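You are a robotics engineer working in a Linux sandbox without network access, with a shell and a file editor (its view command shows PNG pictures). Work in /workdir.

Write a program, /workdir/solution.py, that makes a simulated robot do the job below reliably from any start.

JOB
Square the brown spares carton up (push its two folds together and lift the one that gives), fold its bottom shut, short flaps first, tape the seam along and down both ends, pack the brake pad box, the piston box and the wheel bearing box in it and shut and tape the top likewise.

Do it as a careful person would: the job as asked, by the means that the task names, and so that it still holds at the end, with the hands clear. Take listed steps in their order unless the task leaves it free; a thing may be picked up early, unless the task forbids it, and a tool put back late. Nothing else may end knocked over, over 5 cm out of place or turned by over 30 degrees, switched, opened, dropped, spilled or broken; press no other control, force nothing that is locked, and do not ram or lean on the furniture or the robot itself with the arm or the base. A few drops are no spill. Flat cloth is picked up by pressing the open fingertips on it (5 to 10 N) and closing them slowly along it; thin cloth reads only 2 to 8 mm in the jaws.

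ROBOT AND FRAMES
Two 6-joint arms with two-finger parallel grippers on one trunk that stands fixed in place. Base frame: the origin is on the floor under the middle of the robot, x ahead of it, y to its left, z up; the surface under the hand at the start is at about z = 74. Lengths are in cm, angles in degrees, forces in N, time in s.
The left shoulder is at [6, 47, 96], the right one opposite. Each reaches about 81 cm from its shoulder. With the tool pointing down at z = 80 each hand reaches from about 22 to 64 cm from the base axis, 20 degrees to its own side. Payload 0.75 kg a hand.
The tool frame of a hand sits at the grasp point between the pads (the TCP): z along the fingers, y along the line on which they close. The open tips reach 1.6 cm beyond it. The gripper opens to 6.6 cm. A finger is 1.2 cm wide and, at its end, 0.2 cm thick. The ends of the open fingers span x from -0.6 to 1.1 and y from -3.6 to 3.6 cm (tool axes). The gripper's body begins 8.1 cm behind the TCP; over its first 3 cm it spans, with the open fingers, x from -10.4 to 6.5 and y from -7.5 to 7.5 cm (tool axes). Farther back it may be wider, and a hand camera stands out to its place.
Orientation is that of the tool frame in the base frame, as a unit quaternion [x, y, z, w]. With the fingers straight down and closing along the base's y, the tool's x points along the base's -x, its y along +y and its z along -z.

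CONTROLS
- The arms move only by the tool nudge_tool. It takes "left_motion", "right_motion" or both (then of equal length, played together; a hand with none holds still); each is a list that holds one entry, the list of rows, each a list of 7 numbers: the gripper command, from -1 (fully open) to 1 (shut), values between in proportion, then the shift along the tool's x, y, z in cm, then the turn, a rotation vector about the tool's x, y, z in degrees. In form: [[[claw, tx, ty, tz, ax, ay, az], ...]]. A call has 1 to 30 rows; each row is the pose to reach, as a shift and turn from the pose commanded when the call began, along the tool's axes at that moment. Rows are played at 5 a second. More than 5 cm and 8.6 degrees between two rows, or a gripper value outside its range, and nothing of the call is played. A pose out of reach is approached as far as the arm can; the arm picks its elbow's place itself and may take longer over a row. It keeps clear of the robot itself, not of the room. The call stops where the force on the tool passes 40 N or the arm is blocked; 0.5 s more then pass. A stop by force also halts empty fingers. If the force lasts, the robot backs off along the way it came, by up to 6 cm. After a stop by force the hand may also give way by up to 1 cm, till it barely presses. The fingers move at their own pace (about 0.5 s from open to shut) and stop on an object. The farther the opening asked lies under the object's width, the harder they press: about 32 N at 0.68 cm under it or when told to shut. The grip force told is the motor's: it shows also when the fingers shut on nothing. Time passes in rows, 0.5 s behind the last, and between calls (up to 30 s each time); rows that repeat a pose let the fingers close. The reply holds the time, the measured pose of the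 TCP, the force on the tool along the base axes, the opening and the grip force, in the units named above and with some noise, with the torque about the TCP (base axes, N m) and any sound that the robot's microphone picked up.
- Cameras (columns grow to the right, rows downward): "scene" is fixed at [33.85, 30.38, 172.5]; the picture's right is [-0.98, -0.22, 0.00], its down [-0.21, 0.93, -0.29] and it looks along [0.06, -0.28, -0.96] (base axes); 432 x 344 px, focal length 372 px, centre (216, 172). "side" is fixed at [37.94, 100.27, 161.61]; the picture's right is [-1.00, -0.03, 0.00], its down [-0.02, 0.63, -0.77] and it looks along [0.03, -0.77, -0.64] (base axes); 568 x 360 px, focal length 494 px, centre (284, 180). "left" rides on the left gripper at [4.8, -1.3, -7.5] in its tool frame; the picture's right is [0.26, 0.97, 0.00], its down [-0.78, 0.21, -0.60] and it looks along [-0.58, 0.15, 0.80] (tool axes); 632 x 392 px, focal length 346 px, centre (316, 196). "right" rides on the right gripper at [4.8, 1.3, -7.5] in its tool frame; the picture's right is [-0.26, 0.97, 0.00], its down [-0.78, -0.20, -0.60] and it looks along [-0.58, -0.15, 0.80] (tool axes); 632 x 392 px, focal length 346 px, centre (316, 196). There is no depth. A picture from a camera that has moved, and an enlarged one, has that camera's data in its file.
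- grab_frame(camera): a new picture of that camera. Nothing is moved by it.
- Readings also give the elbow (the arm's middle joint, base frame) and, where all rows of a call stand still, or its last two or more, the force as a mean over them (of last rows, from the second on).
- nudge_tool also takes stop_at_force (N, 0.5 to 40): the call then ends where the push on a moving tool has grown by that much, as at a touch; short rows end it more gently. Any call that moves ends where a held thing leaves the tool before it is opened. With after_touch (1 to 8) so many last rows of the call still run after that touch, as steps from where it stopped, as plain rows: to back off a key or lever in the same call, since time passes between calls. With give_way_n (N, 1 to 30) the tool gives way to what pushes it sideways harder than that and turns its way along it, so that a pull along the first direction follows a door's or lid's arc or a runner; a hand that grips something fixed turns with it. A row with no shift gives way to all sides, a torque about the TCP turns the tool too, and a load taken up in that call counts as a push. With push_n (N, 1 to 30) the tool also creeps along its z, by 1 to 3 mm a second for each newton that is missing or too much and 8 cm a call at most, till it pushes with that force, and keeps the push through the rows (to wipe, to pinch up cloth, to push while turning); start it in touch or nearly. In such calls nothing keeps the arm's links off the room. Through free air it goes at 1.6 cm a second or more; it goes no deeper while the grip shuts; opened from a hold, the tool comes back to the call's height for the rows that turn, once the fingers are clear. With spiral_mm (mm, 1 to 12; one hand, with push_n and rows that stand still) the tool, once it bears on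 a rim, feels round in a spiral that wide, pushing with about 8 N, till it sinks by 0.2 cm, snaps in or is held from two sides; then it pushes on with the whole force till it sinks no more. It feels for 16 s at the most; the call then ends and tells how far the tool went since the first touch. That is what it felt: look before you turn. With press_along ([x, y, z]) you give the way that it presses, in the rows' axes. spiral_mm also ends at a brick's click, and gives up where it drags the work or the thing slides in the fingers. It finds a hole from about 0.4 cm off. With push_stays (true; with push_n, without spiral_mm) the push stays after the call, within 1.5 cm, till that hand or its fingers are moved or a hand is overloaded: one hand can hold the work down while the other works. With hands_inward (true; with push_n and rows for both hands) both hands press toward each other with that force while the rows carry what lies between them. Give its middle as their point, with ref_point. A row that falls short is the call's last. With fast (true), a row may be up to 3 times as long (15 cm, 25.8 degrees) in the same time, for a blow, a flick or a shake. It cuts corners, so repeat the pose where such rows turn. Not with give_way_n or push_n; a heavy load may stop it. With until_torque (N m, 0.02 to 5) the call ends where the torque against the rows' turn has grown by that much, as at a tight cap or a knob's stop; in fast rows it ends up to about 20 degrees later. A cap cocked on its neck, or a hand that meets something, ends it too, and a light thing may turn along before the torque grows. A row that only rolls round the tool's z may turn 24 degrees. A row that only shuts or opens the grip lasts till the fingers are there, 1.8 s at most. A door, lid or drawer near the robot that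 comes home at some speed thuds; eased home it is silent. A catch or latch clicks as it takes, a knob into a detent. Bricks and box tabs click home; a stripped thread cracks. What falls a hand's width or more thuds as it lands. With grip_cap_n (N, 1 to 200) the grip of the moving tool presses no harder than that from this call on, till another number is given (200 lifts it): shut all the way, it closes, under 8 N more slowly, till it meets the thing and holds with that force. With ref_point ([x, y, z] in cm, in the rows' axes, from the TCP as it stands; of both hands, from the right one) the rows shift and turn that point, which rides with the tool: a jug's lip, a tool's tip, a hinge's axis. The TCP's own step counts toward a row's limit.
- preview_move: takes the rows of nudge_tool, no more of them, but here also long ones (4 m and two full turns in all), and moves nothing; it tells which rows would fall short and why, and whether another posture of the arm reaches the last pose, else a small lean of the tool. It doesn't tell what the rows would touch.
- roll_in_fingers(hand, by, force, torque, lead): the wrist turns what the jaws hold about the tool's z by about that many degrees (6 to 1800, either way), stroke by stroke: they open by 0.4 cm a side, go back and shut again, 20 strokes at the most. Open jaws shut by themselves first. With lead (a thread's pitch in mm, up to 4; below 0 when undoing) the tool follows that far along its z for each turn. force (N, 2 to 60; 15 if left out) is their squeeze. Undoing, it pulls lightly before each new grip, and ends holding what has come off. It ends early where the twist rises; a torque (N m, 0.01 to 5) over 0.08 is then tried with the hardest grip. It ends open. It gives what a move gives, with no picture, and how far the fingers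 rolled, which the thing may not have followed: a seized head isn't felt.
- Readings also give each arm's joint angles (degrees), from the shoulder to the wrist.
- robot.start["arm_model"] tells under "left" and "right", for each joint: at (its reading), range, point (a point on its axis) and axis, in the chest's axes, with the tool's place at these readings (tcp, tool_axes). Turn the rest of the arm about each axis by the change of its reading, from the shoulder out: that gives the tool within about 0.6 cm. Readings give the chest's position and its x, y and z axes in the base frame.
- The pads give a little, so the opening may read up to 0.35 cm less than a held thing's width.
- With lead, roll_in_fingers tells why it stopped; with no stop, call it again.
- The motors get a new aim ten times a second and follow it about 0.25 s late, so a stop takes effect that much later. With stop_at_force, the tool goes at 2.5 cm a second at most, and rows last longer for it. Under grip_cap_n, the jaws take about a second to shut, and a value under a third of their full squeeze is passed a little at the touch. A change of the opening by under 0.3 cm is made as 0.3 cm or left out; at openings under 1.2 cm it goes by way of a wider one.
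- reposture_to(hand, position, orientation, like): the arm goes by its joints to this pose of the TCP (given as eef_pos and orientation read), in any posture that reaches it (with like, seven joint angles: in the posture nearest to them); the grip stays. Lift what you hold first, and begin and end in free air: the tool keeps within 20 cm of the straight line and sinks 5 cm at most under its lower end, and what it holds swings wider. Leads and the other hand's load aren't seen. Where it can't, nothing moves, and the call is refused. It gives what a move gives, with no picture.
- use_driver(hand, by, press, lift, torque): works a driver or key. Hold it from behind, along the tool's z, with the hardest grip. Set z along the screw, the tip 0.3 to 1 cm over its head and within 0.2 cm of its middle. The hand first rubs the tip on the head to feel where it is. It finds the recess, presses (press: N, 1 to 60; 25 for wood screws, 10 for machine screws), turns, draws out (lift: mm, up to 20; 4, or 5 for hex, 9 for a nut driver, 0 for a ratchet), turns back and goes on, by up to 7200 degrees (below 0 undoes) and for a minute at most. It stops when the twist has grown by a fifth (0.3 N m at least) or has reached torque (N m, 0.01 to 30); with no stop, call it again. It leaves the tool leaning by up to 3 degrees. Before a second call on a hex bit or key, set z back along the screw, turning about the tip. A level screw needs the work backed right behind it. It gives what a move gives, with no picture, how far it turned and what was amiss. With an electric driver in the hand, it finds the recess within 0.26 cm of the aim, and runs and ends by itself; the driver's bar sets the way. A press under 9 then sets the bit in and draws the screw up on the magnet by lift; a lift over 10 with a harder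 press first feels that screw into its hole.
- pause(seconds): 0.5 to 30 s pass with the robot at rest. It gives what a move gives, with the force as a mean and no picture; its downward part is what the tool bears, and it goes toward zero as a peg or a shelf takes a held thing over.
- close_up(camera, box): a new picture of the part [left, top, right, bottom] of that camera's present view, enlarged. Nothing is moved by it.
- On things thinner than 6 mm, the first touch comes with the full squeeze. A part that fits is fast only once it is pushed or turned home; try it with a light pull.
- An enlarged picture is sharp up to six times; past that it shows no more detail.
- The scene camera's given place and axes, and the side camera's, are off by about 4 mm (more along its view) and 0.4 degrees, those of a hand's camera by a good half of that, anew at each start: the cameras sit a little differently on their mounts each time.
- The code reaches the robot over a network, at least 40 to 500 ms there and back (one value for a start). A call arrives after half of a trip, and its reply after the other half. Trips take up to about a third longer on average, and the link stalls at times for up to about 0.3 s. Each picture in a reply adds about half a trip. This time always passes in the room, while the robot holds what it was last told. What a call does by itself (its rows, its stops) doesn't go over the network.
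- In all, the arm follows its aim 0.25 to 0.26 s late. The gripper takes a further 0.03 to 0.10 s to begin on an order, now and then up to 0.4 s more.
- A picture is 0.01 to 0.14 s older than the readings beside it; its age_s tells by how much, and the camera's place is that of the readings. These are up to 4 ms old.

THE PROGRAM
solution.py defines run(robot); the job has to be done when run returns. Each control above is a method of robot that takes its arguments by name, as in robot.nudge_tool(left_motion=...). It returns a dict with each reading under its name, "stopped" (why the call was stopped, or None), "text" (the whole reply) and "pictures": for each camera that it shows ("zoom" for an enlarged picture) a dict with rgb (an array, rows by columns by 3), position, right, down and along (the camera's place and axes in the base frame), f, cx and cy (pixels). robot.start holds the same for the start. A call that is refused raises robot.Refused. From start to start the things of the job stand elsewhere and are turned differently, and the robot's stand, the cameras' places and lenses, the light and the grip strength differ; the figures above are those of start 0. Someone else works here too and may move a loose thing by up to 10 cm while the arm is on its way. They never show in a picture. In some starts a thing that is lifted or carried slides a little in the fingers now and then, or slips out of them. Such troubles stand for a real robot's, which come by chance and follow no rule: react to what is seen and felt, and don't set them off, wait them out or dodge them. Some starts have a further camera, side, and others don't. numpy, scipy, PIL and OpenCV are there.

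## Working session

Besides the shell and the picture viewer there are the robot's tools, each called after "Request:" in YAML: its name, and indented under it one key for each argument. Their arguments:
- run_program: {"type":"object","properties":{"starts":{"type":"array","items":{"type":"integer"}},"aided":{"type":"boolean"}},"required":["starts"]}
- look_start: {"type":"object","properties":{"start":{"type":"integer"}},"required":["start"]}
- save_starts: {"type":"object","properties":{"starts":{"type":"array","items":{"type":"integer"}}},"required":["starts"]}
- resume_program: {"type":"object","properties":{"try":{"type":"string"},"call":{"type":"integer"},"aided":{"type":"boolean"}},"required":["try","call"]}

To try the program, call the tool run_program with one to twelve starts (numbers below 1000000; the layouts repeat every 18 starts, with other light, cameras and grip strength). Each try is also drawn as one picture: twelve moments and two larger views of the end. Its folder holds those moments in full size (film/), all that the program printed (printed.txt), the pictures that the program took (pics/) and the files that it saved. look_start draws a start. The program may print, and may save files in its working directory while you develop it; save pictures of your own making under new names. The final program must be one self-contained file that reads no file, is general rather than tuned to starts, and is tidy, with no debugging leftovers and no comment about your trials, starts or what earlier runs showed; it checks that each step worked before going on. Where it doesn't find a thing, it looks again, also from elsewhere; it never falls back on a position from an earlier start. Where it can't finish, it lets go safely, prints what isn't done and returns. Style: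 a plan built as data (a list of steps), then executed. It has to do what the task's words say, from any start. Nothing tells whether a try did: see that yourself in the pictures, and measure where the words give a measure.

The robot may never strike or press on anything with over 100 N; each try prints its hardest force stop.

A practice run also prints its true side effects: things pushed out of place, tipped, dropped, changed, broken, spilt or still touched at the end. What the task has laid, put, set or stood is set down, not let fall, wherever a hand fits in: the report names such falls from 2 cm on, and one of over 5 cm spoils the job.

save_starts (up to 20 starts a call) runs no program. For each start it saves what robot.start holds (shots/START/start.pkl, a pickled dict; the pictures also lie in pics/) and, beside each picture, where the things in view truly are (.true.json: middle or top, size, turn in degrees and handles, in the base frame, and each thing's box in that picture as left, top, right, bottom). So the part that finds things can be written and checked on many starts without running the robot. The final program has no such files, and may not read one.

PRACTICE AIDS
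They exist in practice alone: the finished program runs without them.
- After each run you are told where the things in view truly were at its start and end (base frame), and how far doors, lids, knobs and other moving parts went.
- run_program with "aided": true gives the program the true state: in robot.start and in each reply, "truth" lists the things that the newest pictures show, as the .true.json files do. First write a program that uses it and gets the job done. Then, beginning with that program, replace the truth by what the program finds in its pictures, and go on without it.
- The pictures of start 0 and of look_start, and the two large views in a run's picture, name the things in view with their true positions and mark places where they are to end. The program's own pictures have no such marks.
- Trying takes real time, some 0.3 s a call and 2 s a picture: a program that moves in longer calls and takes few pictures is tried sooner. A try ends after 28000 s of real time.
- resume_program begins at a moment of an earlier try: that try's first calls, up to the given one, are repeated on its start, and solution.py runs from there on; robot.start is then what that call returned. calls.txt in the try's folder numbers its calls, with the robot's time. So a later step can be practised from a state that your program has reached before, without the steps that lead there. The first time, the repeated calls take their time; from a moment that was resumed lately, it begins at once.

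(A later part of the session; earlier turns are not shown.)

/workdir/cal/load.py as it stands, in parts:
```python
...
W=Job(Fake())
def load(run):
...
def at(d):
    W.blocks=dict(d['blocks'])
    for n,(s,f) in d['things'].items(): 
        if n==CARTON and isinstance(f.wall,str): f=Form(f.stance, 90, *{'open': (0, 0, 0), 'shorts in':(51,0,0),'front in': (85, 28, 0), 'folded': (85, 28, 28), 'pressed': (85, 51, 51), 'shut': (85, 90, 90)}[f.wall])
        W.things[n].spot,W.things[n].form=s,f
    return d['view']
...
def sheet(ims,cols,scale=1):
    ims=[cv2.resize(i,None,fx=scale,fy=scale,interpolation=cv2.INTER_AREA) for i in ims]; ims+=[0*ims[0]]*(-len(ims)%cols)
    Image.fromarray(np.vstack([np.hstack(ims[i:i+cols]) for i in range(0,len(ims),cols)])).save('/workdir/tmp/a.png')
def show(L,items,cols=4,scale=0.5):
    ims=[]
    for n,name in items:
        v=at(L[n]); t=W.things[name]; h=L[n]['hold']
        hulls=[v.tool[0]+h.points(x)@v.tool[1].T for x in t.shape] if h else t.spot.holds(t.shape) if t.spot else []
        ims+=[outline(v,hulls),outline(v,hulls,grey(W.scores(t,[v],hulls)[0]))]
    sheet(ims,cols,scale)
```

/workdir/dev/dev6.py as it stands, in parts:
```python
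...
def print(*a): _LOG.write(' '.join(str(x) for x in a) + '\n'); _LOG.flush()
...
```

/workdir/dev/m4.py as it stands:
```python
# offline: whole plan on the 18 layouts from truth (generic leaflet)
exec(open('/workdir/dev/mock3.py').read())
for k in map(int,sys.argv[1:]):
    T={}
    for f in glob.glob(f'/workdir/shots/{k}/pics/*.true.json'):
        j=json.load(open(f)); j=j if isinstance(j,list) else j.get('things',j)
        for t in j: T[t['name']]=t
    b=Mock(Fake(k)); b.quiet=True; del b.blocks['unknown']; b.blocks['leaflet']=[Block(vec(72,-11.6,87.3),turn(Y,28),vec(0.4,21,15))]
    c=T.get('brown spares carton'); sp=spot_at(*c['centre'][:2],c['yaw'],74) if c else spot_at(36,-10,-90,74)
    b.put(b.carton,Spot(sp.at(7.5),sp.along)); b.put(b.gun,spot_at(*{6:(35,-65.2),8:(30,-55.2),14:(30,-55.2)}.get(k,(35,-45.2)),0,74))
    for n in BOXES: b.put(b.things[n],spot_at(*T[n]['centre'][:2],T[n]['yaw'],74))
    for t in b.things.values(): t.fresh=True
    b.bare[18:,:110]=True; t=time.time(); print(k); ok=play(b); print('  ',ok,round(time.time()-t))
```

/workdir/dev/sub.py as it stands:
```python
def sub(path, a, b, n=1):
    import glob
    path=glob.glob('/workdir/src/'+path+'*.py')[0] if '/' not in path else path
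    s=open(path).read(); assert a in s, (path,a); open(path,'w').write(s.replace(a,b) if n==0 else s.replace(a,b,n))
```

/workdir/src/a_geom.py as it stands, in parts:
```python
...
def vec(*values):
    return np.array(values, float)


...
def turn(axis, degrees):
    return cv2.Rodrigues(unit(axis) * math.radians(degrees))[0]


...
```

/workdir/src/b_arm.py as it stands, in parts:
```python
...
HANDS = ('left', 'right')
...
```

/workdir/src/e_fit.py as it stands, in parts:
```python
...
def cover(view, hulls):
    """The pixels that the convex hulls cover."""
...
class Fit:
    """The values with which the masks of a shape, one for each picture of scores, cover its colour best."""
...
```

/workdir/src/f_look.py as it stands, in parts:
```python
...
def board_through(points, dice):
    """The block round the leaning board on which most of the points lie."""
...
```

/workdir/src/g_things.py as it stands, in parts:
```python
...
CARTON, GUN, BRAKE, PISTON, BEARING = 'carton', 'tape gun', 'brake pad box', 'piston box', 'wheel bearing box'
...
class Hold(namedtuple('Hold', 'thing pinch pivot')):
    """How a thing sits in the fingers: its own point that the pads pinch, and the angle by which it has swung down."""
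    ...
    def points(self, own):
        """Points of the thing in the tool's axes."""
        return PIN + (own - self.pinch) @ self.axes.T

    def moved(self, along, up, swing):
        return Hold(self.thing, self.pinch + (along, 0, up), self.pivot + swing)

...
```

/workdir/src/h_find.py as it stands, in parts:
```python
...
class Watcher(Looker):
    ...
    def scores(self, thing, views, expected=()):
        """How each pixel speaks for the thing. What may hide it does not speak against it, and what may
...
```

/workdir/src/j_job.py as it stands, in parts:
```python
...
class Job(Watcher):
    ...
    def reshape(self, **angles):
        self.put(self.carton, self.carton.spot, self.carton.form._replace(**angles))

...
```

```bash
cd /workdir && cp -r src old/src_119 && cat > cal/wb.py <<'E'
exec(open('/workdir/cal/load.py').read())
def parts(rgb):
    red, green, blue = np.moveaxis(rgb, -1, 0); total = red + green + blue + 1e-3
    warm, lime = (red - blue) / total, (2 * green - red - blue) / total / 3 ** 0.5
    return np.hypot(warm, lime)
for run in sorted(glob.glob('/workdir/runs/119_*')+glob.glob('/workdir/runs/118_start[23]*')):
    try: L=load(run.split('/')[-1])
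    except Exception as e: print(run,e); continue
    for hand in HANDS:
        G_=[]
        for n,d in L.items():
            v=d['view']
            if v.arm.name!=hand: continue
            rgb=cv2.GaussianBlur(np.float32(v.rgb),(0,0),0.7)[::3,::3]
            g=rgb[(parts(rgb)<0.07)&(rgb.min(-1)>105)]
            if len(g)>330: G_.append(np.median(g,axis=0))
        G_=np.array(G_); 
        if len(G_): c=G_/G_.mean(1,keepdims=True); print(run.split('/')[-1],hand,len(G_),'chroma',np.median(c,0),'sd',c.std(0),'level',np.percentile(G_.mean(1),[0,10,50,90,100]).round())
E
python3 cal/wb.py
```

```text
118_start20 left 68 chroma [0.98 1.   1.02] sd [0.02 0.   0.02] level [142. 167. 179. 193. 198.]
118_start20 right 57 chroma [0.99 1.   1.02] sd [0.02 0.   0.02] level [132. 146. 162. 191. 227.]
118_start21 left 57 chroma [1.   1.   0.99] sd [0.01 0.   0.01] level [135. 152. 166. 179. 204.]
118_start21 right 55 chroma [0.96 1.01 1.03] sd [0.02 0.   0.02] level [142. 150. 166. 182. 191.]
118_start22 left 59 chroma [1.01 1.   0.99] sd [0.02 0.   0.02] level [154. 173. 189. 204. 211.]
118_start22 right 56 chroma [0.99 1.01 1.  ] sd [0.02 0.   0.02] level [141. 173. 186. 203. 227.]
118_start23 left 64 chroma [1.   1.01 0.99] sd [0.01 0.   0.01] level [147. 154. 170. 186. 214.]
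118_start23 right 57 chroma [0.99 1.01 1.01] sd [0.02 0.   0.02] level [130. 146. 162. 192. 254.]
118_start24 left 53 chroma [0.98 1.01 1.01] sd [0.02 0.   0.03] level [145. 162. 176. 188. 196.]
118_start24 right 62 chroma [1.   1.01 1.  ] sd [0.02 0.   0.02] level [147. 183. 195. 212. 226.]
118_start26 left 50 chroma [1.   1.01 0.98] sd [0.01 0.   0.01] level [146. 162. 174. 194. 212.]
118_start26 right 50 chroma [0.98 1.02 1.  ] sd [0.02 0.01 0.02] level [139. 160. 180. 219. 254.]
118_start27 left 51 chroma [0.98 1.   1.02] sd [0.03 0.   0.03] level [143. 161. 183. 196. 209.]
118_start27 right 54 chroma [0.99 1.01 1.  ] sd [0.01 0.   0.01] level [141. 158. 180. 200. 254.]
118_start32 left 50 chroma [0.98 1.   1.02] sd [0.03 0.   0.03] level [143. 155. 169. 188. 195.]
118_start32 right 52 chroma [0.95 1.01 1.04] sd [0.04 0.01 0.04] level [126. 149. 168. 185. 203.]
118_start33 left 14 chroma [1.04 1.   0.96] sd [0.01 0.   0.02] level [166. 178. 198. 214. 221.]
118_start33 right 4 chroma [1.03 1.   0.97] sd [0. 0. 0.] level [190. 193. 199. 206. 208.]
118_start34 left 57 chroma [0.95 1.   1.05] sd [0.03 0.   0.03] level [139. 147. 159. 172. 197.]
118_start34 right 55 chroma [0.96 0.99 1.05] sd [0.02 0.   0.02] level [134. 141. 156. 174. 190.]
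119_start19 left 51 chroma [1.01 1.   0.99] sd [0.01 0.   0.01] level [154. 161. 174. 202. 224.]
119_start19 right 58 chroma [1. 1. 1.] sd [0.01 0.   0.01] level [135. 146. 162. 224. 254.]
119_start20 left 54 chroma [0.98 1.   1.02] sd [0.02 0.   0.03] level [147. 164. 178. 192. 202.]
119_start20 right 54 chroma [0.99 1.   1.02] sd [0.02 0.   0.02] level [136. 148. 165. 192. 236.]
119_start24 left 68 chroma [0.98 1.01 1.01] sd [0.02 0.   0.02] level [138. 160. 174. 188. 196.]
119_start24 right 83 chroma [1.   1.01 0.99] sd [0.03 0.   0.03] level [148. 178. 195. 210. 239.]
119_start25 left 47 chroma [1.01 1.   0.99] sd [0.01 0.   0.01] level [135. 163. 178. 195. 212.]
119_start25 right 51 chroma [0.99 1.   1.01] sd [0.01 0.   0.01] level [147. 157. 172. 186. 227.]
119_start28 left 37 chroma [1. 1. 1.] sd [0.01 0.   0.01] level [147. 157. 168. 186. 213.]
119_start28 right 40 chroma [1.01 1.   0.99] sd [0.01 0.   0.01] level [133. 166. 180. 203. 254.]
119_start29 left 56 chroma [1.05 1.   0.95] sd [0.01 0.   0.01] level [135. 141. 157. 185. 202.]
119_start29 right 51 chroma [1.02 1.02 0.96] sd [0.01 0.   0.01] level [133. 146. 165. 216. 254.]
119_start30 left 48 chroma [0.95 1.01 1.04] sd [0.03 0.   0.03] level [132. 148. 178. 189. 195.]
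119_start30 right 51 chroma [0.95 1.01 1.04] sd [0.03 0.   0.02] level [133. 151. 170. 186. 254.]
119_start31 left 69 chroma [0.96 1.02 1.01] sd [0.02 0.   0.02] level [131. 153. 169. 178. 193.]
119_start31 right 57 chroma [1.02 1.   0.98] sd [0.01 0.   0.01] level [143. 175. 185. 217. 255.]
119_start33 left 57 chroma [1.04 1.   0.96] sd [0.01 0.   0.01] level [160. 180. 202. 216. 237.]
119_start33 right 53 chroma [1.03 1.   0.96] sd [0.01 0.   0.01] level [156. 176. 191. 224. 254.]
119_start35 left 60 chroma [0.98 1.01 1.02] sd [0.02 0.   0.02] level [148. 157. 175. 187. 194.]
119_start35 right 58 chroma [1.02 0.99 0.98] sd [0.02 0.   0.01] level [140. 151. 175. 189. 197.]
119_start36 left 50 chroma [1.01 0.99 1.  ] sd [0.03 0.   0.03] level [151. 180. 198. 215. 222.]
119_start36 right 52 chroma [0.99 1.   1.01] sd [0.01 0.   0.01] level [139. 158. 174. 211. 254.]
119_start38 left 15 chroma [0.97 0.99 1.04] sd [0. 0. 0.] level [181. 187. 197. 214. 216.]
119_start38 right 15 chroma [0.98 1.04 0.98] sd [0.06 0.01 0.07] level [153. 164. 178. 215. 216.]
```

```bash
cd /workdir && cat > cal/wb2.py <<'E'
exec(open('/workdir/cal/load.py').read())
def parts(rgb):
    red, green, blue = np.moveaxis(rgb, -1, 0); total = red + green + blue + 1e-3
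    warm, lime = (red - blue) / total, (2 * green - red - blue) / total / 3 ** 0.5
    return np.hypot(warm, lime)
ims=[]
for run,hand,step in (('119_start38','right',3),('118_start32','right',7)):
    L=load(run); k=0
    for n,d in L.items():
        v=d['view']
        if v.arm.name!=hand: continue
        k+=1
        if k%step: continue
        rgb=cv2.GaussianBlur(np.float32(v.rgb),(0,0),0.7)[::3,::3]
        g=rgb[(parts(rgb)<0.07)&(rgb.min(-1)>105)]
        m=np.median(g,axis=0) if len(g) else np.zeros(3)
        print(run,n,d['tag'],len(g),m.round(),(m/m.mean()).round(3),'mean',rgb.mean((0,1)).round())
        ims.append(v.rgb)
sheet(ims[:12],4,0.45)
E
python3 cal/wb2.py
```

```text
119_start38 20 survey 4767 [177. 195. 202.] [0.93 1.02 1.05] mean [116. 126. 129.]
119_start38 25 survey 2682 [170. 173. 151.] [1.03 1.05 0.92] mean [118. 131. 138.]
119_start38 31 survey 1176 [160. 170. 161.] [0.98 1.04 0.98] mean [122. 139. 150.]
119_start38 39 survey 7544 [186. 188. 160.] [1.04 1.05 0.9 ] mean [129. 141. 142.]
119_start38 44 survey 5293 [193. 218. 230.] [0.9  1.02 1.08] mean [115. 126. 130.]
118_start32 37 confirm 1477 [178. 180. 169.] [1.01 1.03 0.96] mean [61. 54. 41.]
118_start32 51 locate 12691 [166. 177. 184.] [0.95 1.01 1.04] mean [112. 115. 112.]
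118_start32 61 see_hold 6696 [157. 168. 175.] [0.94 1.01 1.05] mean [79. 71. 67.]
118_start32 71 confirm 2639 [160. 170. 170.] [0.96 1.02 1.02] mean [74. 67. 56.]
118_start32 91 confirm 6587 [173. 180. 184.] [0.96 1.01 1.03] mean [89. 85. 77.]
118_start32 104 confirm 9872 [176. 183. 188.] [0.96 1.   1.03] mean [91. 90. 86.]
118_start32 111 see_hold 5873 [154. 166. 172.] [0.94 1.01 1.05] mean [92. 78. 70.]
```

View /workdir/tmp/a.png

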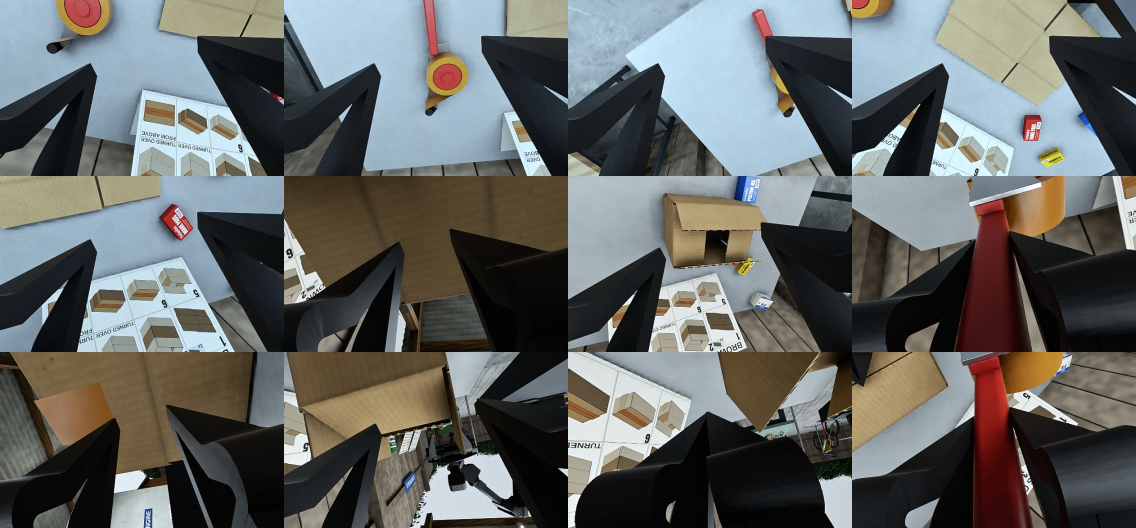

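```bash
cd /workdir && ls runs/119_start38 | head -8; ls runs/119_start38/pics | head -12; ls runs/119_start38/pics | wc -l; ls runs/119_start30/pics | wc -l; ls shots | head -50 | tr '\n' ' '
```

```text
calls.txt
film
film.png
log.txt
pics
printed.txt
solution.py
state.pkl
000_left.json
000_left.png
000_right.json
000_right.png
000_scene.json
000_scene.png
000_side.json
000_side.png
006_left.json
006_left.png
009_left.json
009_left.png
96
312
0 1 10 11 12 13 14 15 16 17 2 3 4 5 6 7 8 9 
```

```bash
cd /workdir && cat > cal/wb3.py <<'E'
exec(open('/workdir/cal/load.py').read())
def parts(rgb):
    red, green, blue = np.moveaxis(rgb, -1, 0); total = red + green + blue + 1e-3
    warm, lime = (red - blue) / total, (2 * green - red - blue) / total / 3 ** 0.5
    return np.hypot(warm, lime)
def white_of(run,hand,q=80):
    fs=sorted(glob.glob(f'{run}/pics/*_{hand}.png'))[1:8]
    px=np.vstack([np.array(Image.open(f).convert('RGB'))[::4,::4].reshape(-1,3) for f in fs]); px=px[px.max(1)<250]
    w=np.median(px[px.min(1)>=np.percentile(px.min(1),q)],axis=0); return w/w.mean()
if __name__=='__main__':
  for run in sorted(glob.glob('/workdir/runs/119_*')+glob.glob('/workdir/runs/118_start[23]*')):
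    L=load(run.split('/')[-1])
    for hand in HANDS:
        w=white_of(run,hand); G_=[]
        for n,d in L.items():
            v=d['view']
            if v.arm.name!=hand: continue
            rgb=cv2.GaussianBlur(np.float32(v.rgb),(0,0),0.7)[::3,::3]/w
            g=rgb[(parts(rgb)<0.07)&(rgb.min(-1)>105)]
            if len(g)>330: G_.append(np.median(g,axis=0))
        G_=np.array(G_); c=G_/G_.mean(1,keepdims=True); print(run.split('/')[-1][4:],hand[0],w,'rest',np.median(c,0),'warm range',np.percentile((c[:,0]-c[:,2])/3,[0,10,50,90,100]).round(3)*100)
E
python3 cal/wb3.py
```

```text
start20 l [0.99 1.   1.01] rest [0.99 1.   1.01] warm range [-1.  -0.7 -0.6  1.3  5.3]
start20 r [1.01 1.   0.99] rest [0.98 1.   1.02] warm range [-2.2 -1.9 -1.4  0.5  4.4]
start21 l [1.01 1.   0.98] rest [0.99 1.   1.01] warm range [-1.1 -0.9 -0.5  1.4  5.1]
start21 r [0.98 1.01 1.01] rest [0.98 1.   1.02] warm range [-1.8 -1.5 -1.3 -0.6  2.8]
start22 l [1.01 1.   0.99] rest [0.99 1.   1.01] warm range [-0.9 -0.8 -0.5  2.6  5.1]
start22 r [0.99 1.02 0.99] rest [1.   1.   1.01] warm range [-4.2 -0.7 -0.3  0.6  5.8]
start23 l [1.   1.01 0.99] rest [1. 1. 1.] warm range [-0.5 -0.4 -0.2  1.3  4.3]
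start23 r [1.01 1.01 0.98] rest [0.98 1.   1.02] warm range [-2.3 -1.9 -1.6  0.8  5.2]
start24 l [0.98 1.01 1.01] rest [1.   1.   0.99] warm range [-0.1 -0.1  0.4  3.7  4.9]
start24 r [1.   1.01 0.99] rest [0.99 1.   1.01] warm range [-0.7 -0.6 -0.5  0.7  6.1]
start26 l [1.02 1.01 0.97] rest [0.98 1.   1.02] warm range [-1.7 -1.4 -1.2  0.3  4.3]
start26 r [1.01 1.01 0.98] rest [0.97 1.01 1.02] warm range [-2.6 -1.9 -1.7 -0.3  5.1]
start27 l [0.98 1.   1.02] rest [0.99 1.   1.01] warm range [-0.7 -0.7 -0.5  3.6  5.3]
start27 r [1.01 1.   0.99] rest [0.98 1.01 1.01] warm range [-1.6 -1.1 -0.9  0.1  4.2]
start32 l [0.99 1.   1.01] rest [0.99 1.   1.01] warm range [-1.2 -0.9 -0.7  2.   5.6]
start32 r [0.99 0.99 1.01] rest [0.95 1.01 1.03] warm range [-3.3 -3.1 -2.8  2.6  5.8]
start33 l [1.05 1.   0.95] rest [0.99 1.   1.02] warm range [-1.2 -1.2 -1.  -0.6  2.4]
start33 r [1.04 1.   0.96] rest [0.99 1.   1.  ] warm range [-0.3 -0.3 -0.3 -0.2 -0.2]
start34 l [0.98 1.   1.02] rest [0.98 0.99 1.03] warm range [-2.7 -2.5 -1.7  1.9  4.3]
start34 r [1.   1.   1.01] rest [0.96 0.99 1.04] warm range [-3.4 -3.  -2.7 -1.   3.9]
start19 l [1.02 1.   0.97] rest [0.98 1.   1.02] warm range [-1.7 -1.5 -1.1  0.5  4. ]
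start19 r [1.02 1.   0.97] rest [0.98 0.99 1.03] warm range [-2.7 -1.8 -1.5 -0.4  0.5]
start20 l [0.99 1.   1.01] rest [0.99 1.   1.01] warm range [-1.1 -0.9 -0.7  2.   5.1]
start20 r [1.01 1.   0.99] rest [0.98 1.   1.02] warm range [-2.1 -1.7 -1.3  0.3  6.4]
start24 l [0.98 1.01 1.01] rest [1. 1. 1.] warm range [-0.2 -0.1  0.2  2.8  5.1]
start24 r [1.   1.01 0.99] rest [1. 1. 1.] warm range [-0.4 -0.3 -0.1  5.2  6.7]
start25 l [1.01 1.   0.99] rest [1. 1. 1.] warm range [-0.3 -0.2  0.   1.9  3.8]
start25 r [0.99 1.   1.01] rest [0.99 1.   1.01] warm range [-1.  -0.7 -0.4  0.1  5.8]
start28 l [1. 1. 1.] rest [1. 1. 1.] warm range [-0.4 -0.3  0.1  1.3  4.6]
start28 r [1.03 1.   0.97] rest [0.98 1.   1.01] warm range [-2.3 -1.2 -1.  -0.4  4.5]
start29 l [1.05 1.   0.95] rest [1. 1. 1.] warm range [-0.6 -0.4 -0.   0.6  1.7]
start29 r [1.03 1.02 0.95] rest [0.99 1.   1.01] warm range [-3.2 -1.1 -0.8 -0.2  0.5]
start30 l [0.96 1.01 1.03] rest [0.99 1.   1.01] warm range [-1.1 -0.8 -0.6  2.4  5.3]
start30 r [0.96 1.01 1.03] rest [0.98 1.   1.01] warm range [-1.6 -1.2 -0.9  2.2  4.8]
start31 l [0.97 1.02 1.01] rest [0.99 1.   1.01] warm range [-0.7 -0.6 -0.5  0.4  3.4]
start31 r [1.03 1.   0.97] rest [0.99 1.   1.01] warm range [-1.8 -0.7 -0.5 -0.   1.8]
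start33 l [1.05 1.   0.95] rest [0.99 1.   1.01] warm range [-1.1 -0.8 -0.5  1.6  5. ]
start33 r [1.03 1.   0.96] rest [1. 1. 1.] warm range [-2.5 -0.3  0.1  1.5  4.2]
start35 l [0.99 1.01 1.  ] rest [0.98 1.   1.02] warm range [-1.4 -1.4 -1.2  1.4  4.8]
start35 r [1.03 0.99 0.98] rest [0.99 1.   1.01] warm range [-0.7 -0.6 -0.4  3.   4. ]
start36 l [1.02 0.99 0.99] rest [0.99 1.   1.02] warm range [-1.9 -1.6 -1.   2.7  4.8]
start36 r [1.03 1.   0.98] rest [0.97 1.   1.03] warm range [-2.7 -2.5 -2.  -0.2  2.8]
start38 l [0.99 0.99 1.02] rest [0.99 1.   1.01] warm range [-1.2 -1.2 -1.  -0.9 -0.8]
start38 r [0.88 1.01 1.11] rest [0.99 1.   1.  ] warm range [-0.7 -0.6 -0.3 -0.2 -0.1]
```

```bash
cd /workdir && grep -h "hold \(brake\|piston\|wheel\)" runs/11[89]_*/log.txt | awk '{$1="";$2="";print}' | sort | awk '{print substr($0,1,95)}' | awk 'NR%1==0' | grep -v "xx" | python3 -c "
import sys,re
import numpy as np
rows=[]
for l in sys.stdin:
    m=re.search(r'hold (\w+)\s+\((.*?)\) mis (\S+) w (\S+) (err\((.*?)\))?',l)
    v=[float(x) for x in m[2].split()]; e=[float(x) for x in m[6].split()] if m[6] else [np.nan]*3
    rows.append((m[1],*v,float(m[3]),*e))
for n in ('brake','piston','wheel'):
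    a=np.array([r[1:] for r in rows if r[0]==n]); np.set_printoptions(precision=2,suppress=True,linewidth=150)
    print(n,len(a),'along up swing give aside mis ex ey ez'); print(' mean',np.nanmean(a,0)); print(' sd  ',np.nanstd(a,0)); 
    for r in a:
        if abs(r[0])>0.6 or abs(r[1])>0.6 or abs(r[2])>6: print('   ',r)
"; sed -n '/== 9/,/== 10/p' runs/119_start24/log.txt | cut -c1-170
```

```text
== 9 [972.4] pack the wheel bearing box
  [976] v103 ok carton (90 0 0 0) (40.4 0.3 -93.0) err(-0.25 -0.06 -0.96) mis 0.010 firm 1349 next (90 0 28 0) 113 W(90) b(90 90 90 90) t(0 1 -1 1)
  [980] v104 ok wheel   (62.1 20.0 -30.4) err(-0.32 -0.01 -0.42) mis 0.000 firm 130
  [985] v105 confirm wheel  21888/16613 err(-3.42 9.39 1.58)
Trouble at "pack the wheel bearing box": the wheel bearing box is not where it was seen
  [997] v107 ok carton (90 0 0 0) (40.4 0.4 -92.8) err(-0.23 -0.04 -0.85) mis 0.010 firm 1406 next (90 0 51 0) 167 W(90) b(90 90 90 90) t(0 1 -1 1)
  [1000] v109 ok carton (90 0 0 0) (40.4 0.4 -92.8) err(-0.25 -0.01 -0.78) mis 0.010 firm 1465 next (90 0 28 0) 79 W(90) b(90 90 90 90) t(0 1 -1 1)
  [1004] v110 ok wheel   (65.1 10.7 -32.2) err(-0.40 0.06 -0.20) mis 0.000 firm 103
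  [1010] v111 confirm wheel  0/18146 err(-0.40 0.06 -0.20)
  [1020] v112 hold wheel  (0.0 0.7 -0.1 -1.0 0.0) mis 0.000 w 4.56 err(0.5 -0.3 0.2)
  [1031] v113 ok wheel   (62.4 10.3 -29.6) err(-0.47 0.05 -0.55) mis 0.000 firm 96
  [1035] v114 confirm wheel  0/16447 err(-0.47 0.05 -0.55)
  [1056] v115 hold wheel  (1.2 -0.0 2.2 -2.9 -0.5) mis 0.007 w 4.56 err(1.2 0.1 -1.1)
Trouble at "pack the wheel bearing box": the wheel bearing box has slid in the fingers
  [1064] v116 ok carton (90 0 0 0) (40.5 0.5 -92.9) err(-0.19 0.09 -0.88) mis 0.006 firm 763 next (90 0 51 0) 2 W(90) b(90 90 90 90) t(0 1 -1 1)
  [1066] v117 ok carton (90 0 0 0) (40.4 0.5 -93.0) err(-0.21 0.07 -1.02) mis 0.006 firm 768 next (90 0 28 0) 23 W(90) b(90 90 90 90) t(0 1 -1 1)
== 10 [1065.8] fold its top shutTraceback (most recent call last):
  File "<string>", line 10, in <module>
    a=np.array([r[1:] for r in rows if r[0]==n]); np.set_printoptions(precision=2,suppress=True,linewidth=150)
ValueError: setting an array element with a sequence. The requested array has an inhomogeneous shape after 1 dimensions. The detected shape was (45,) + inhomogeneous part.
```

```bash
cd /workdir && grep -H "hold \(brake\|piston\|wheel\)" runs/11[89]_*/log.txt | python3 -c "
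import sys,re
import numpy as np
rows=[]
for l in sys.stdin:
    m=re.search(r'runs/(\S+)/log.*? v(\d+) hold (\w+)\s+\((.*?)\) mis (\S+) w (\S+) (err\((.*?)\))?',l)
    v=[float(x) for x in m[4].split()]+[0]; e=[float(x) for x in m[8].split()] if m[8] else [np.nan]*3
    rows.append((m[3],m[1]+' v'+m[2],*v[:5],float(m[5]),*e))
for n in ('brake','piston','wheel'):
    a=np.array([r[2:] for r in rows if r[0]==n]); np.set_printoptions(precision=2,suppress=True,linewidth=150)
    print(n,len(a),'along up swing give aside mis ex ey ez'); print(' mean',np.nanmean(a,0)); print(' sd  ',np.nanstd(a,0)); 
    for r,t in zip(a,[r[1] for r in rows if r[0]==n]):
        if abs(r[0])>0.6 or abs(r[1])>0.6 or abs(r[2])>6: print('   ',r,t)
"
cat > tmp/s.py <<'E'
exec(open('/workdir/cal/load.py').read())
L=load('119_start24'); show(L,[(112,BEARING),(115,BEARING)],2,0.8)
E
python3 tmp/s.py
```

```text
brake 45 along up swing give aside mis ex ey ez
 mean [-0.02 -0.01 -0.09 -0.15 -0.03  0.02 -0.05  0.1  -0.03]
 sd   [0.32 0.24 1.62 1.81 0.12 0.03 0.42 0.3  0.28]
    [ 0.7 -0.5 -0.3  7.3  0.   0.1  0.5  0.6 -0.3] 118_start20 v29
    [ 0.7  -0.4   3.3   3.7  -0.3   0.01 -0.2   0.1  -0.5 ] 119_start20 v79
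    [ 0.9  -0.2  -1.   -1.8  -0.4   0.01  1.    0.1  -0.9 ] 119_start24 v92
    [ 0.7  -0.3  -2.2   0.3  -0.2   0.02  0.5   0.2  -0.5 ] 119_start28 v71
    [ 0.7 -0.6  1.2 -1.4 -0.4  0.   0.1  0.6 -0.8] 119_start33 v79
    [-0.2  0.8 -2.6 -0.3  0.1  0.  -0.   0.5  0.1] 119_start35 v27
piston 43 along up swing give aside mis ex ey ez
 mean [-0.09  0.07 -0.87  0.12  0.01  0.01 -0.06  0.11  0.02]
 sd   [0.21 0.23 1.62 1.08 0.06 0.02 0.33 0.33 0.18]
    [-0.    0.9  -0.1   0.4   0.    0.01  0.3   0.1   0.1 ] 118_start26 v21
    [-0.   0.8 -2.9  0.4  0.   0.   0.3 -0.2  0.3] 119_start24 v99
wheel 38 along up swing give aside mis ex ey ez
 mean [ 0.11 -0.08 -0.33 -0.98 -0.05  0.02  0.09  0.04 -0.13]
 sd   [0.36 0.28 1.3  1.94 0.13 0.03 0.44 0.34 0.29]
    [ 0.7  -0.6  -3.8  -2.    0.    0.04  0.8   0.2  -0.6 ] 118_start26 v82
    [ 0.   0.7 -0.1 -1.   0.   0.   0.5 -0.3  0.2] 119_start24 v112
    [ 1.2  -0.    2.2  -2.9  -0.5   0.01  1.2   0.1  -1.1 ] 119_start24 v115
    [ 0.9 -0.6  0.7 -1.1 -0.3  0.  -0.1 -0.  -0.7] 119_start30 v80
    [ 0.9  -0.5  -2.4   0.6  -0.3   0.01  0.3   0.7  -0.6 ] 119_start33 v93
    [ 0.7 -0.2  0.1  0.7 -0.4  0.   0.9  0.5 -0.7] 119_start36 v81
```

View /workdir/tmp/a.png

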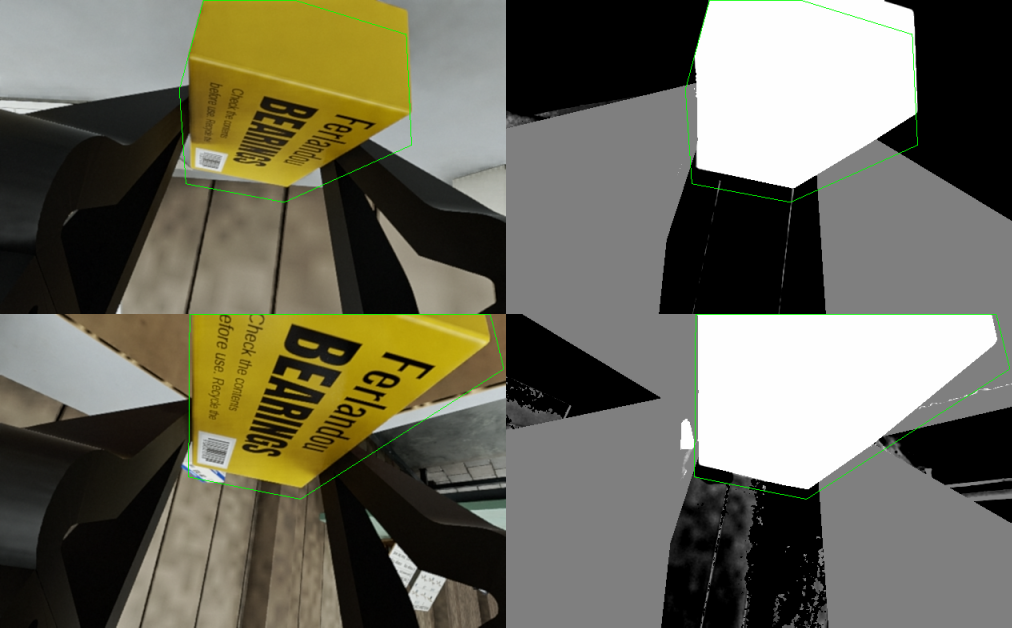

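```bash
cd /workdir && cat > tmp/e.py <<'E'
import sys; sys.path.insert(0,'dev')
from sub import sub
sub('b_',"""        self.lean = np.zeros(6) ""","""        self.white = np.ones(3)             # the colour in which that camera shows the table
        self.lean = np.zeros(6) """)
sub('d_',"""    @cached_property
    def tints(self):
        \"\"\"Hue, strength of colour and lightness of each pixel, against the grey of the table.\"\"\"""","""    def colours(self, blur):
        \"\"\"The picture without the camera's colour cast.\"\"\"
        return cv2.GaussianBlur(np.float32(self.rgb / self.arm.white), (0, 0), blur)

    @cached_property
    def tints(self):
        \"\"\"Hue, strength of colour and lightness of each pixel, against the grey of the table.\"\"\"""")
sub('d_',"""        rgb = cv2.GaussianBlur(np.float32(self.rgb), (0, 0), 0.7)
        grey = rgb[(parts(rgb)[1] < 0.07) & (rgb.min(-1) > 105)]""","""        rgb = self.colours(0.7)
        grey = rgb[(parts(rgb)[1] < 0.04) & (rgb.min(-1) > 105)]""")
sub('d_',"""def common_features(a, b):""","""def white_in(views):
    \"\"\"The colour of the table, from the whitest parts of pictures of the leaflet, which is a little warmer.\"\"\"
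    pixels = np.vstack([view.rgb[view.rgb.max(-1) < 250] for view in views])
    white = np.median(pixels[pixels.min(1) >= np.percentile(pixels.min(1), 80)], axis=0) * (0.985, 1, 1.015)
    return white / white.mean()


def common_features(a, b):""")
sub('e_',"np.moveaxis(cv2.GaussianBlur(np.float32(view.rgb), (0, 0), 1), -1, 0)","np.moveaxis(view.colours(1), -1, 0)")
sub('f_',"""                self.blocks['leaflet'] = [board_through(bundle.points, self.dice)]
""","""                self.blocks['leaflet'] = [board_through(bundle.points, self.dice)]
                for arm in self.arms.values():
                    arm.white = white_in(view for view in views if view.arm is arm)
""")
E
python3 tmp/e.py
cat >> cal/load.py <<'E'
_load=load
def load(run):
    L=_load(run); d=glob.glob(f'/workdir/runs/{run}*')[0] if '_start' not in run else '/workdir/runs/'+run; w={}
    for e in L.values():
        v=e['view']
        if not hasattr(v.arm,'white'):
            h=v.arm.name
            if h not in w: w[h]=white_in(types.SimpleNamespace(rgb=np.array(Image.open(f).convert('RGB'))) for f in sorted(glob.glob(f'{d}/pics/*_{h}.png'))[1:8])
            v.arm.white=w[h]
        v.__dict__.pop('tints',None)
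    return L
E
cat > cal/box5.py <<'E'
exec(open('/workdir/cal/load.py').read())
import os
rows={}
for run in sorted(glob.glob('/workdir/runs/119_*')):
    L=load(os.path.basename(run))
    for n,d in L.items():
        h=d['hold']
        if d['tag']!='see_hold' or h.thing.name==GUN or h.thing.name not in d['truth']: continue
        view=at(d); p,R=view.tool; hold=Hold(W.things[h.thing.name],h.pinch,h.pivot)
        def placed(hulls, along=0, up=0, swing=0, give=0, aside=0): return [p + hold.moved(along, up, swing).points(hull + aside * Y) @ (R @ turn(X, give)).T for hull in hulls]
        sc=W.scores(hold.thing,[view],placed(hold.thing.shape)); tp=R.T@(vec(*d['truth'][h.thing.name]['centre'])-p); own=vec(0,0,hold.thing.form[2]/2)
        rows.setdefault('none',[]).append([0,0,0,0,*(hold.points(own)-tp)])
        for k in ((0,0,0),(150,0,0),(150,3000,0),(400,3000,10),(150,10000,20)):
            f=Fit(sc,lambda *v:[cover(view,placed(hold.thing.shape,*v))],(0,0,0,0,0),(0.3,0.3,3,1,0.1),lambda a,u,s,g,y:k[0]*(a*a+u*u)+k[1]*y*y+k[2]*g*g)
            rows.setdefault(k,[]).append([*f.values[:3],f.misfit,*(hold.moved(*f.values[:3]).points(own)-tp)])
for k,a in rows.items(): a=np.array(a); print(k,len(a),'sd',a.std(0),'max',np.abs(a).max(0))
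E
time python3 cal/box5.py
```

```text
none 62 sd [0.   0.   0.   0.   0.36 0.31 0.22] max [0.   0.   0.   0.   0.89 0.8  0.66]
(0, 0, 0) 62 sd [0.37 0.24 1.52 0.02 0.46 0.31 0.31] max [1.23 0.74 5.44 0.1  1.23 0.8  1.12]
(150, 0, 0) 62 sd [0.28 0.23 1.4  0.02 0.42 0.31 0.25] max [0.94 0.79 4.96 0.12 1.02 0.8  0.8 ]
(150, 3000, 0) 62 sd [0.21 0.23 1.34 0.02 0.41 0.31 0.23] max [0.8  0.79 4.86 0.13 0.85 0.8  0.88]
(400, 3000, 10) 62 sd [0.16 0.23 1.37 0.02 0.39 0.31 0.19] max [0.41 0.8  4.85 0.13 0.82 0.8  0.42]
(150, 10000, 20) 62 sd [0.18 0.23 1.23 0.02 0.39 0.31 0.19] max [0.43 0.77 4.84 0.13 0.81 0.8  0.42]
real	0m19.608s
user	0m19.056s
sys	0m0.574s
```

```bash
cd /workdir && python3 dev/sum.py 119_ | cut -c1-200
```

```text
119_start30 12 [1372.2] real 1989 clock 1381.7 | across 0.3 0.4 -0.1 -0.3 0.2 0.1 | mis 0.06 conf 0.86
119_start36 12 [1218.8] real 1848 clock 1226.2 | across -0.4 -0.3 -0.9 -0.2 0.4 -0.2 | mis 0.042 conf 0.42
   11 [993.0] the tape does not hold the seam and both ends <- tape False (2.46 1.39 2.01)
119_start24 11 [1181.0] real 2095 clock 1491.2 | across 0.0 0.6 -0.3 | mis 0.061 conf 0.27
   2 [112.7] stopped in row 5 (left hand): the held thing left the tool; the comman <- >> 197.4 ['stopped in row 5 (left hand)=the held thing left the tool; the commanded pose is now
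   2 [112.7] the fold has not given <- [295.9] mid  C(40.5 -13.1 74.7) y-85 W(2) b(0 0 0 0) t(0 0 0 0) |l e(-1.0 -1.8 0.3) F(4 -4 -3) 
   9 [972.4] the wheel bearing box is not where it was seen <- [985] v105 confirm wheel  21888/16613 err(-3.42 9.39 1.58)
   9 [972.4] the wheel bearing box has slid in the fingers <- [1056] v115 hold wheel  (1.2 -0.0 2.2 -2.9 -0.5) mis 0.007 w 4.56 err(1.2 0.1 -1.1)
   >> 1072.8 ['heard=thud']
   11 [1181.0] the tape gun does not hang as it should <- [1283] v139 hold tape g (-0.3 0.2 -3.3 0.1 0.2) mis 0.075 w 2.16 err(0.8 0.1 0.7) piv 104.7 tru
   11 [1181.0] stopped in row 6 (right hand): the held thing left the tool; the comma <- >> 1384.3 ['stopped in row 6 (right hand)=the held thing left the tool; the commanded pose is n
   11 [1181.0] the tape gun does not hang as it should <- [1467] v164 hold tape g (-0.3 0.1 -3.5 0.1 0.2) mis 0.060 w 2.16 err(0.8 0.1 0.6) piv 104.5 tru
   GAVE UP
119_start20 12 [1421.4] real 2046 clock 1431.1 | across -0.2 0.4 -0.5 -0.7 0.5 0.2 | mis 0.047 conf 0.30
   2 [119.0] the piston box is not where it was seen <- [131] v20 confirm piston 16038/23697 err(1.46 -9.54 1.03)
119_start38 1 [89.7] real 477 clock 288.4 | across  | mis 0.041 conf 0.00
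   1 [89.7] the carton was not found <- [146] v24 NO tape g  (36.2 -49.9 -1.1) err(1.23 0.29 -1.14) mis 0.157 firm 756
   1 [89.7] the carton was not found <- [212] v34 NO tape g  (36.3 -49.9 -1.4) err(1.30 0.31 -1.42) mis 0.158 firm 738
   1 [89.7] the carton was not found <- [278] v44 NO tape g  (36.2 -49.9 -1.1) err(1.24 0.33 -1.14) mis 0.159 firm 785
   GAVE UP
119_start35 12 [1563.2] real 2151 clock 1572.9 | across -0.1 0.5 0.1 -0.6 0.3 0.1 | mis 0.085 conf 0.62
   2 [127.2] the fold has not given <- [278.7] mid  C(40.5 -13.8 74.7) y-84 W(2) b(0 0 0 0) t(0 0 0 0) |l e(-1.6 -1.9 0.5) F(4 -4 -3) 
119_start28 9 [905.8] real 1394 clock 979.0 | across -0.2 0.0 -0.1 | mis 0.081 conf 0.36
   9 [905.8] the wheel bearing box cannot be taken as the carton needs <- [936] v80 ok wheel   (60.3 -7.5 59.1) err(0.18 0.13 1.06) mis 0.000 firm 55
   9 [905.8] the wheel bearing box is not where it was seen <- [955] v86 confirm wheel  16941/18969 err(-0.73 -8.38 2.02)
   9 [905.8] there is no way to set the wheel bearing box aside <- [974] v91 ok wheel   (61.3 1.2 57.4) err(0.25 0.28 0.39) mis 0.000 firm 66
   GAVE UP
119_start29 12 [1392.5] real 2033 clock 1400.4 | across -0.4 0.3 -0.0 -0.7 0.4 0.1 | mis 0.085 conf 0.41
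   2 [124.0] the piston box is not where it was seen <- [163] v23 confirm piston 31598/24214 err(7.72 2.57 -2.99)
119_start31 12 [1619.5] real 2239 clock 1629.1 | across -0.1 -0.3 -0.5 -0.6 0.2 0.3 | mis 0.051 conf 0.27
   2 [113.5] the piston box is not where it was seen <- [121] v20 confirm piston 25401/23133 err(-3.51 -4.09 1.28)
   2 [113.5] stopped in row 7 (left hand): the held thing left the tool; the comman <- >> 159.6 ['stopped in row 7 (left hand)=the held thing left the tool; the commanded pose is now
   7 [924.5] stopped in row 6 (left hand): the held thing left the tool; the comman <- >> 949.8 ['stopped in row 6 (left hand)=the held thing left the tool; the commanded pose is now
119_start25 12 [1296.1] real 1937 clock 1304.1 | across -0.4 0.6 0.5 0.3 0.8 0.2 | mis 0.063 conf 0.53
119_start19 12 [1501.8] real 2176 clock 1511.6 | across -0.1 -0.2 -0.2 -0.4 -0.1 -0.8 | mis 0.059 conf 0.31
   11 [1171.8] stopped in row 9 (right hand): the held thing left the tool; the comma <- >> 1280.0 ['stopped in row 9 (right hand)=the held thing left the tool; the commanded pose is n
119_start33 12 [1477.5] real 2136 clock 1487.5 | across -0.4 0.9 0.6 -0.6 -0.1 -0.2 | mis 0.085 conf 0.45
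   2 [126.1] the piston box is not where it was seen <- [137] v20 confirm piston 30741/24020 err(-7.54 -4.63 -1.89)
```

```bash
cd /workdir && cat dev/m4.sh; ls dev; python3 - <<'E'
import json,glob
for k in range(18):
    T={}
    for f in glob.glob(f'/workdir/shots/{k}/pics/*.true.json'):
        d=json.load(open(f)); d=d if isinstance(d,list) else d.get('things',d)
        for t in d: T[t['name']]=t
    print(k,' | '.join(f"{n.split()[0][:5]} {T[n]['centre'][0]:.0f},{T[n]['centre'][1]:.0f},{T[n].get('yaw',0):.0f}" for n in T if 'flap' not in n and 'wall' not in n))
E
```

```text
cd /workdir; python3 dev/m4.py 0 1 2 3 4 5 6 7 8 > tmp/o1.txt 2>&1 & python3 dev/m4.py 9 10 11 12 13 14 15 16 17 > tmp/o2.txt 2>&1; wait; cat tmp/o1.txt tmp/o2.txt | sed 's/ box//; s/     park//; s/ left / /; s/ pad//; s/wheel //' | tr '\n' ' ' | sed 's/\(True\|False\) \([0-9]*\)/\1 \2\n/g' | cut -c1-330
across.py
calls.py
dev2.py
dev3.py
dev4.py
dev5.py
dev6.py
e01.py
e02.py
e03.py
e04.py
e05.py
e06.py
e07.py
e08.py
e09.py
e10.py
e11.py
e12.py
e13.py
e14.py
e15.py
e16.py
e17.py
e18.py
e19.py
e20.py
e21.py
e22.py
e23.py
e24.py
e25.py
e26.py
e27.py
e28.py
e29.py
e30.py
e31.py
e32.py
e33.py
e34.py
e35.py
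e36.py
e37.py
e38.py
e39.py
e40.py
e41.py
e42.py
e43.py
e44.py
e45.py
e46.py
e47.py
e48.py
e49.py
e50.py
e51.py
e52.py
e53.py
e54.py
gun.py
last.sh
lib.py
m1.py
m2.py
m3.py
m3b.py
m4.py
m4.sh
m5.py
mk.sh
mock.py
mock2.py
mock3.py
off.py
off2.py
packsearch.py
packsearch2.py
park.py
peek.py
rect.py
run.py
sheet.py
stand.py
sub.py
sum.py
swept.py
tables.py
x1.py
x2.py
x3.py
x4.pyTraceback (most recent call last):
  File "<stdin>", line 7, in <module>
  File "<stdin>", line 7, in <genexpr>
KeyError: 'centre'
```

```bash
cd /workdir && cat dev/m4.py; cat dev/mock3.py | head -70; python3 - <<'E'
import json,glob
for k in range(18):
    T={}
    for f in glob.glob(f'/workdir/shots/{k}/pics/*.true.json'):
        d=json.load(open(f)); d=d if isinstance(d,list) else d.get('things',d)
        for t in d: T[t['name']]=t
    print(k,' | '.join(f"{n.split()[0][:5]} {T[n]['centre'][0]:.0f},{T[n]['centre'][1]:.0f},{T[n].get('yaw',0):.0f}" for n in T if 'flap' not in n and 'wall' not in n and 'centre' in T[n]))
E
```

```text
# offline: whole plan on the 18 layouts from truth (generic leaflet)
exec(open('/workdir/dev/mock3.py').read())
for k in map(int,sys.argv[1:]):
    T={}
    for f in glob.glob(f'/workdir/shots/{k}/pics/*.true.json'):
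        j=json.load(open(f)); j=j if isinstance(j,list) else j.get('things',j)
        for t in j: T[t['name']]=t
    b=Mock(Fake(k)); b.quiet=True; del b.blocks['unknown']; b.blocks['leaflet']=[Block(vec(72,-11.6,87.3),turn(Y,28),vec(0.4,21,15))]
    c=T.get('brown spares carton'); sp=spot_at(*c['centre'][:2],c['yaw'],74) if c else spot_at(36,-10,-90,74)
    b.put(b.carton,Spot(sp.at(7.5),sp.along)); b.put(b.gun,spot_at(*{6:(35,-65.2),8:(30,-55.2),14:(30,-55.2)}.get(k,(35,-45.2)),0,74))
    for n in BOXES: b.put(b.things[n],spot_at(*T[n]['centre'][:2],T[n]['yaw'],74))
    for t in b.things.values(): t.fresh=True
    b.bare[18:,:110]=True; t=time.time(); print(k); ok=play(b); print('  ',ok,round(time.time()-t))
import pickle,time,glob,sys,json
for f in sorted(glob.glob('/workdir/src/[a-y]_*.py')): exec(compile(open(f).read(),f.split('/')[-1],'exec'))
np.set_printoptions(precision=1, suppress=True, linewidth=160)
def fm(v, n=0): return '(' + ' '.join(f'{x:.{n}f}' for x in np.ravel(v)) + ')'
class Fake:
    Refused=KeyError
    def __init__(s,k): s.start=pickle.load(open(f'/workdir/shots/{k}/start.pkl','rb'))
class Mock(Job):
    rows=0; quiet=False
    def __init__(s,r): super().__init__(r); s.swept=[]
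    def play(s,rows,**o):
        s.rows+=max(map(len,rows.values())); f=sys._getframe(1); n=[]
        while f: n.append(f'{f.f_code.co_name}:{f.f_lineno}') if f.f_code.co_filename.startswith('j_') and f.f_code.co_name!='both' else 0; f=f.f_back
        for h,st in rows.items():
            a=s.arms[h]; skip=('carton','table')+((GUN,) if h=='right' and 'gun' in str(n) else ())+(HANDS if len(rows)>1 else ())+(tuple(BOXES) if any(w in str(n) for w in('pick','release','grasp')) else ())
            g=s.gauge(h,skip); Q=np.array([a.aim]+[x[0] for x in st])
            c=min(g(q) for q in Q); j=np.abs(np.diff(Q,axis=0)).max(); d=max(np.linalg.norm(a.links(q)[1][3]-a.shoulder) for q in Q); rm=min(map(a.room,Q))
            if not s.quiet and (c<0.3 or j>16 or d>59.3 or rm<5): print(f'   {n[:2]} {h} clear {c:.1f} jump {j:.0f} reach {d:.1f} room {rm:.0f}',fm(Q[0]),fm(Q[-1]))
            if sys._getframe(1).f_code.co_name!='glide' and not any(w in str(n) for w in('pack','aside','gun')): s.swept+=[np.c_[balls_of(a,x[0],x[1])] for x in st]
            a.aim,a.claw,a.force,a.at=st[-1]; a.read=a.aim-a.offset
    def snap(s,h): return True
    def match(s,thing,views): thing.fresh=True; return True
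    def confirm(s,thing,*h): thing.fresh=False; s.w=2.1 if thing is s.gun else thing.form[1]
    def width(s,h): return s.w
    def see_hold(s,h):
        a=s.arms[h]
        if a.hold.thing is s.gun:
            lean=math.degrees(math.acos(-a.pose[1][2,2]))
            if a.hold.pivot<103: a.hold=a.hold.moved(0,0,lean+64-a.hold.pivot)
        return 0,0,0
    def mark(s,t): pass
    def tape_shows(s):
        v=s.end_views(); s.locate(s.carton); return len(v)==2
    def check_tape(s): pass
    def rule_out(s,v,**a): return True
    def lies_in_carton(s,box): s.locate(s.carton); return box.name not in s.blocks
    def set_down(s,h,spot): print('     park',s.arms[h].hold.thing.name,h,fm(s.arms[h].hold.thing.spot.middle[:2]),'->',fm(spot.middle[:2]),round(heading(spot.along))); super().set_down(h,spot)
def play(b,first=2):
    for step in PLAN[first:]:
        t=time.time(); r=b.rows
        try: step.action(b)
        except Trouble as e:
            import traceback; print('TROUBLE',step.words,e,[f'{x.name}:{x.lineno}' for x in traceback.extract_tb(e.__traceback__) if x.filename.startswith('j_')]); return False
        if not b.quiet: print(f'{step.words}: rows {b.rows-r} cpu {time.time()-t:.1f}')
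    return True
0 brown 45,-7,-95 | brake 36,31,-66 | pisto 57,18,-100 | wheel 50,30,-20 | leafl 72,-12,-109
1 brown 45,-5,-83 | brake 34,24,130 | pisto 46,15,-125 | wheel 60,17,-154
2 brake 52,9,-140 | pisto 36,22,-92 | wheel 57,26,-11
3 brown 39,-11,-85 | brake 31,6,-100 | pisto 52,17,5 | wheel 52,5,-7
4 brown 40,-7,-85 | brake 35,12,23 | pisto 51,13,3 | wheel 62,8,135
5 brown 38,-11,-77 | brake 32,8,80 | pisto 42,27,59 | wheel 55,10,-143
6 brown 39,-25,-87 | brake 33,3,171 | pisto 45,1,-82 | wheel 55,-2,-18 | red 49,-64,0
7 brown 48,-10,-103 | brake 38,9,137 | pisto 56,10,-161 | wheel 60,23,-140
8 brown 50,-11,-123 | brake 58,7,-30 | pisto 35,24,68 | wheel 37,10,-108 | leafl 75,-29,-98 | red 44,-54,0
9 brown 40,-13,-70 | brake 30,6,48 | pisto 57,-0,83 | wheel 44,7,-151
10 brake 47,5,10 | pisto 34,-2,-34 | wheel 60,-8,-89
11 brown 45,-16,-74 | brake 33,8,34 | pisto 50,12,-77 | wheel 42,27,-138
12 brown 50,-2,-90 | brake 41,14,-152 | pisto 37,26,-82 | wheel 64,28,21
13 brown 49,-19,-81 | brake 38,1,109 | pisto 40,18,-13 | wheel 50,1,126
14 brown 38,-17,-108 | brake 54,16,-66 | pisto 35,5,135 | wheel 52,4,164 | red 44,-54,0
15 brown 33,-14,-94 | brake 42,6,36 | pisto 32,16,107 | wheel 55,14,169
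16 brown 40,-11,-71 | brake 48,10,-47 | pisto 51,29,-120 | wheel 32,26,34
17 brown 46,-11,-84 | brake 30,4,178 | pisto 33,24,-157 | wheel 46,8,114
```

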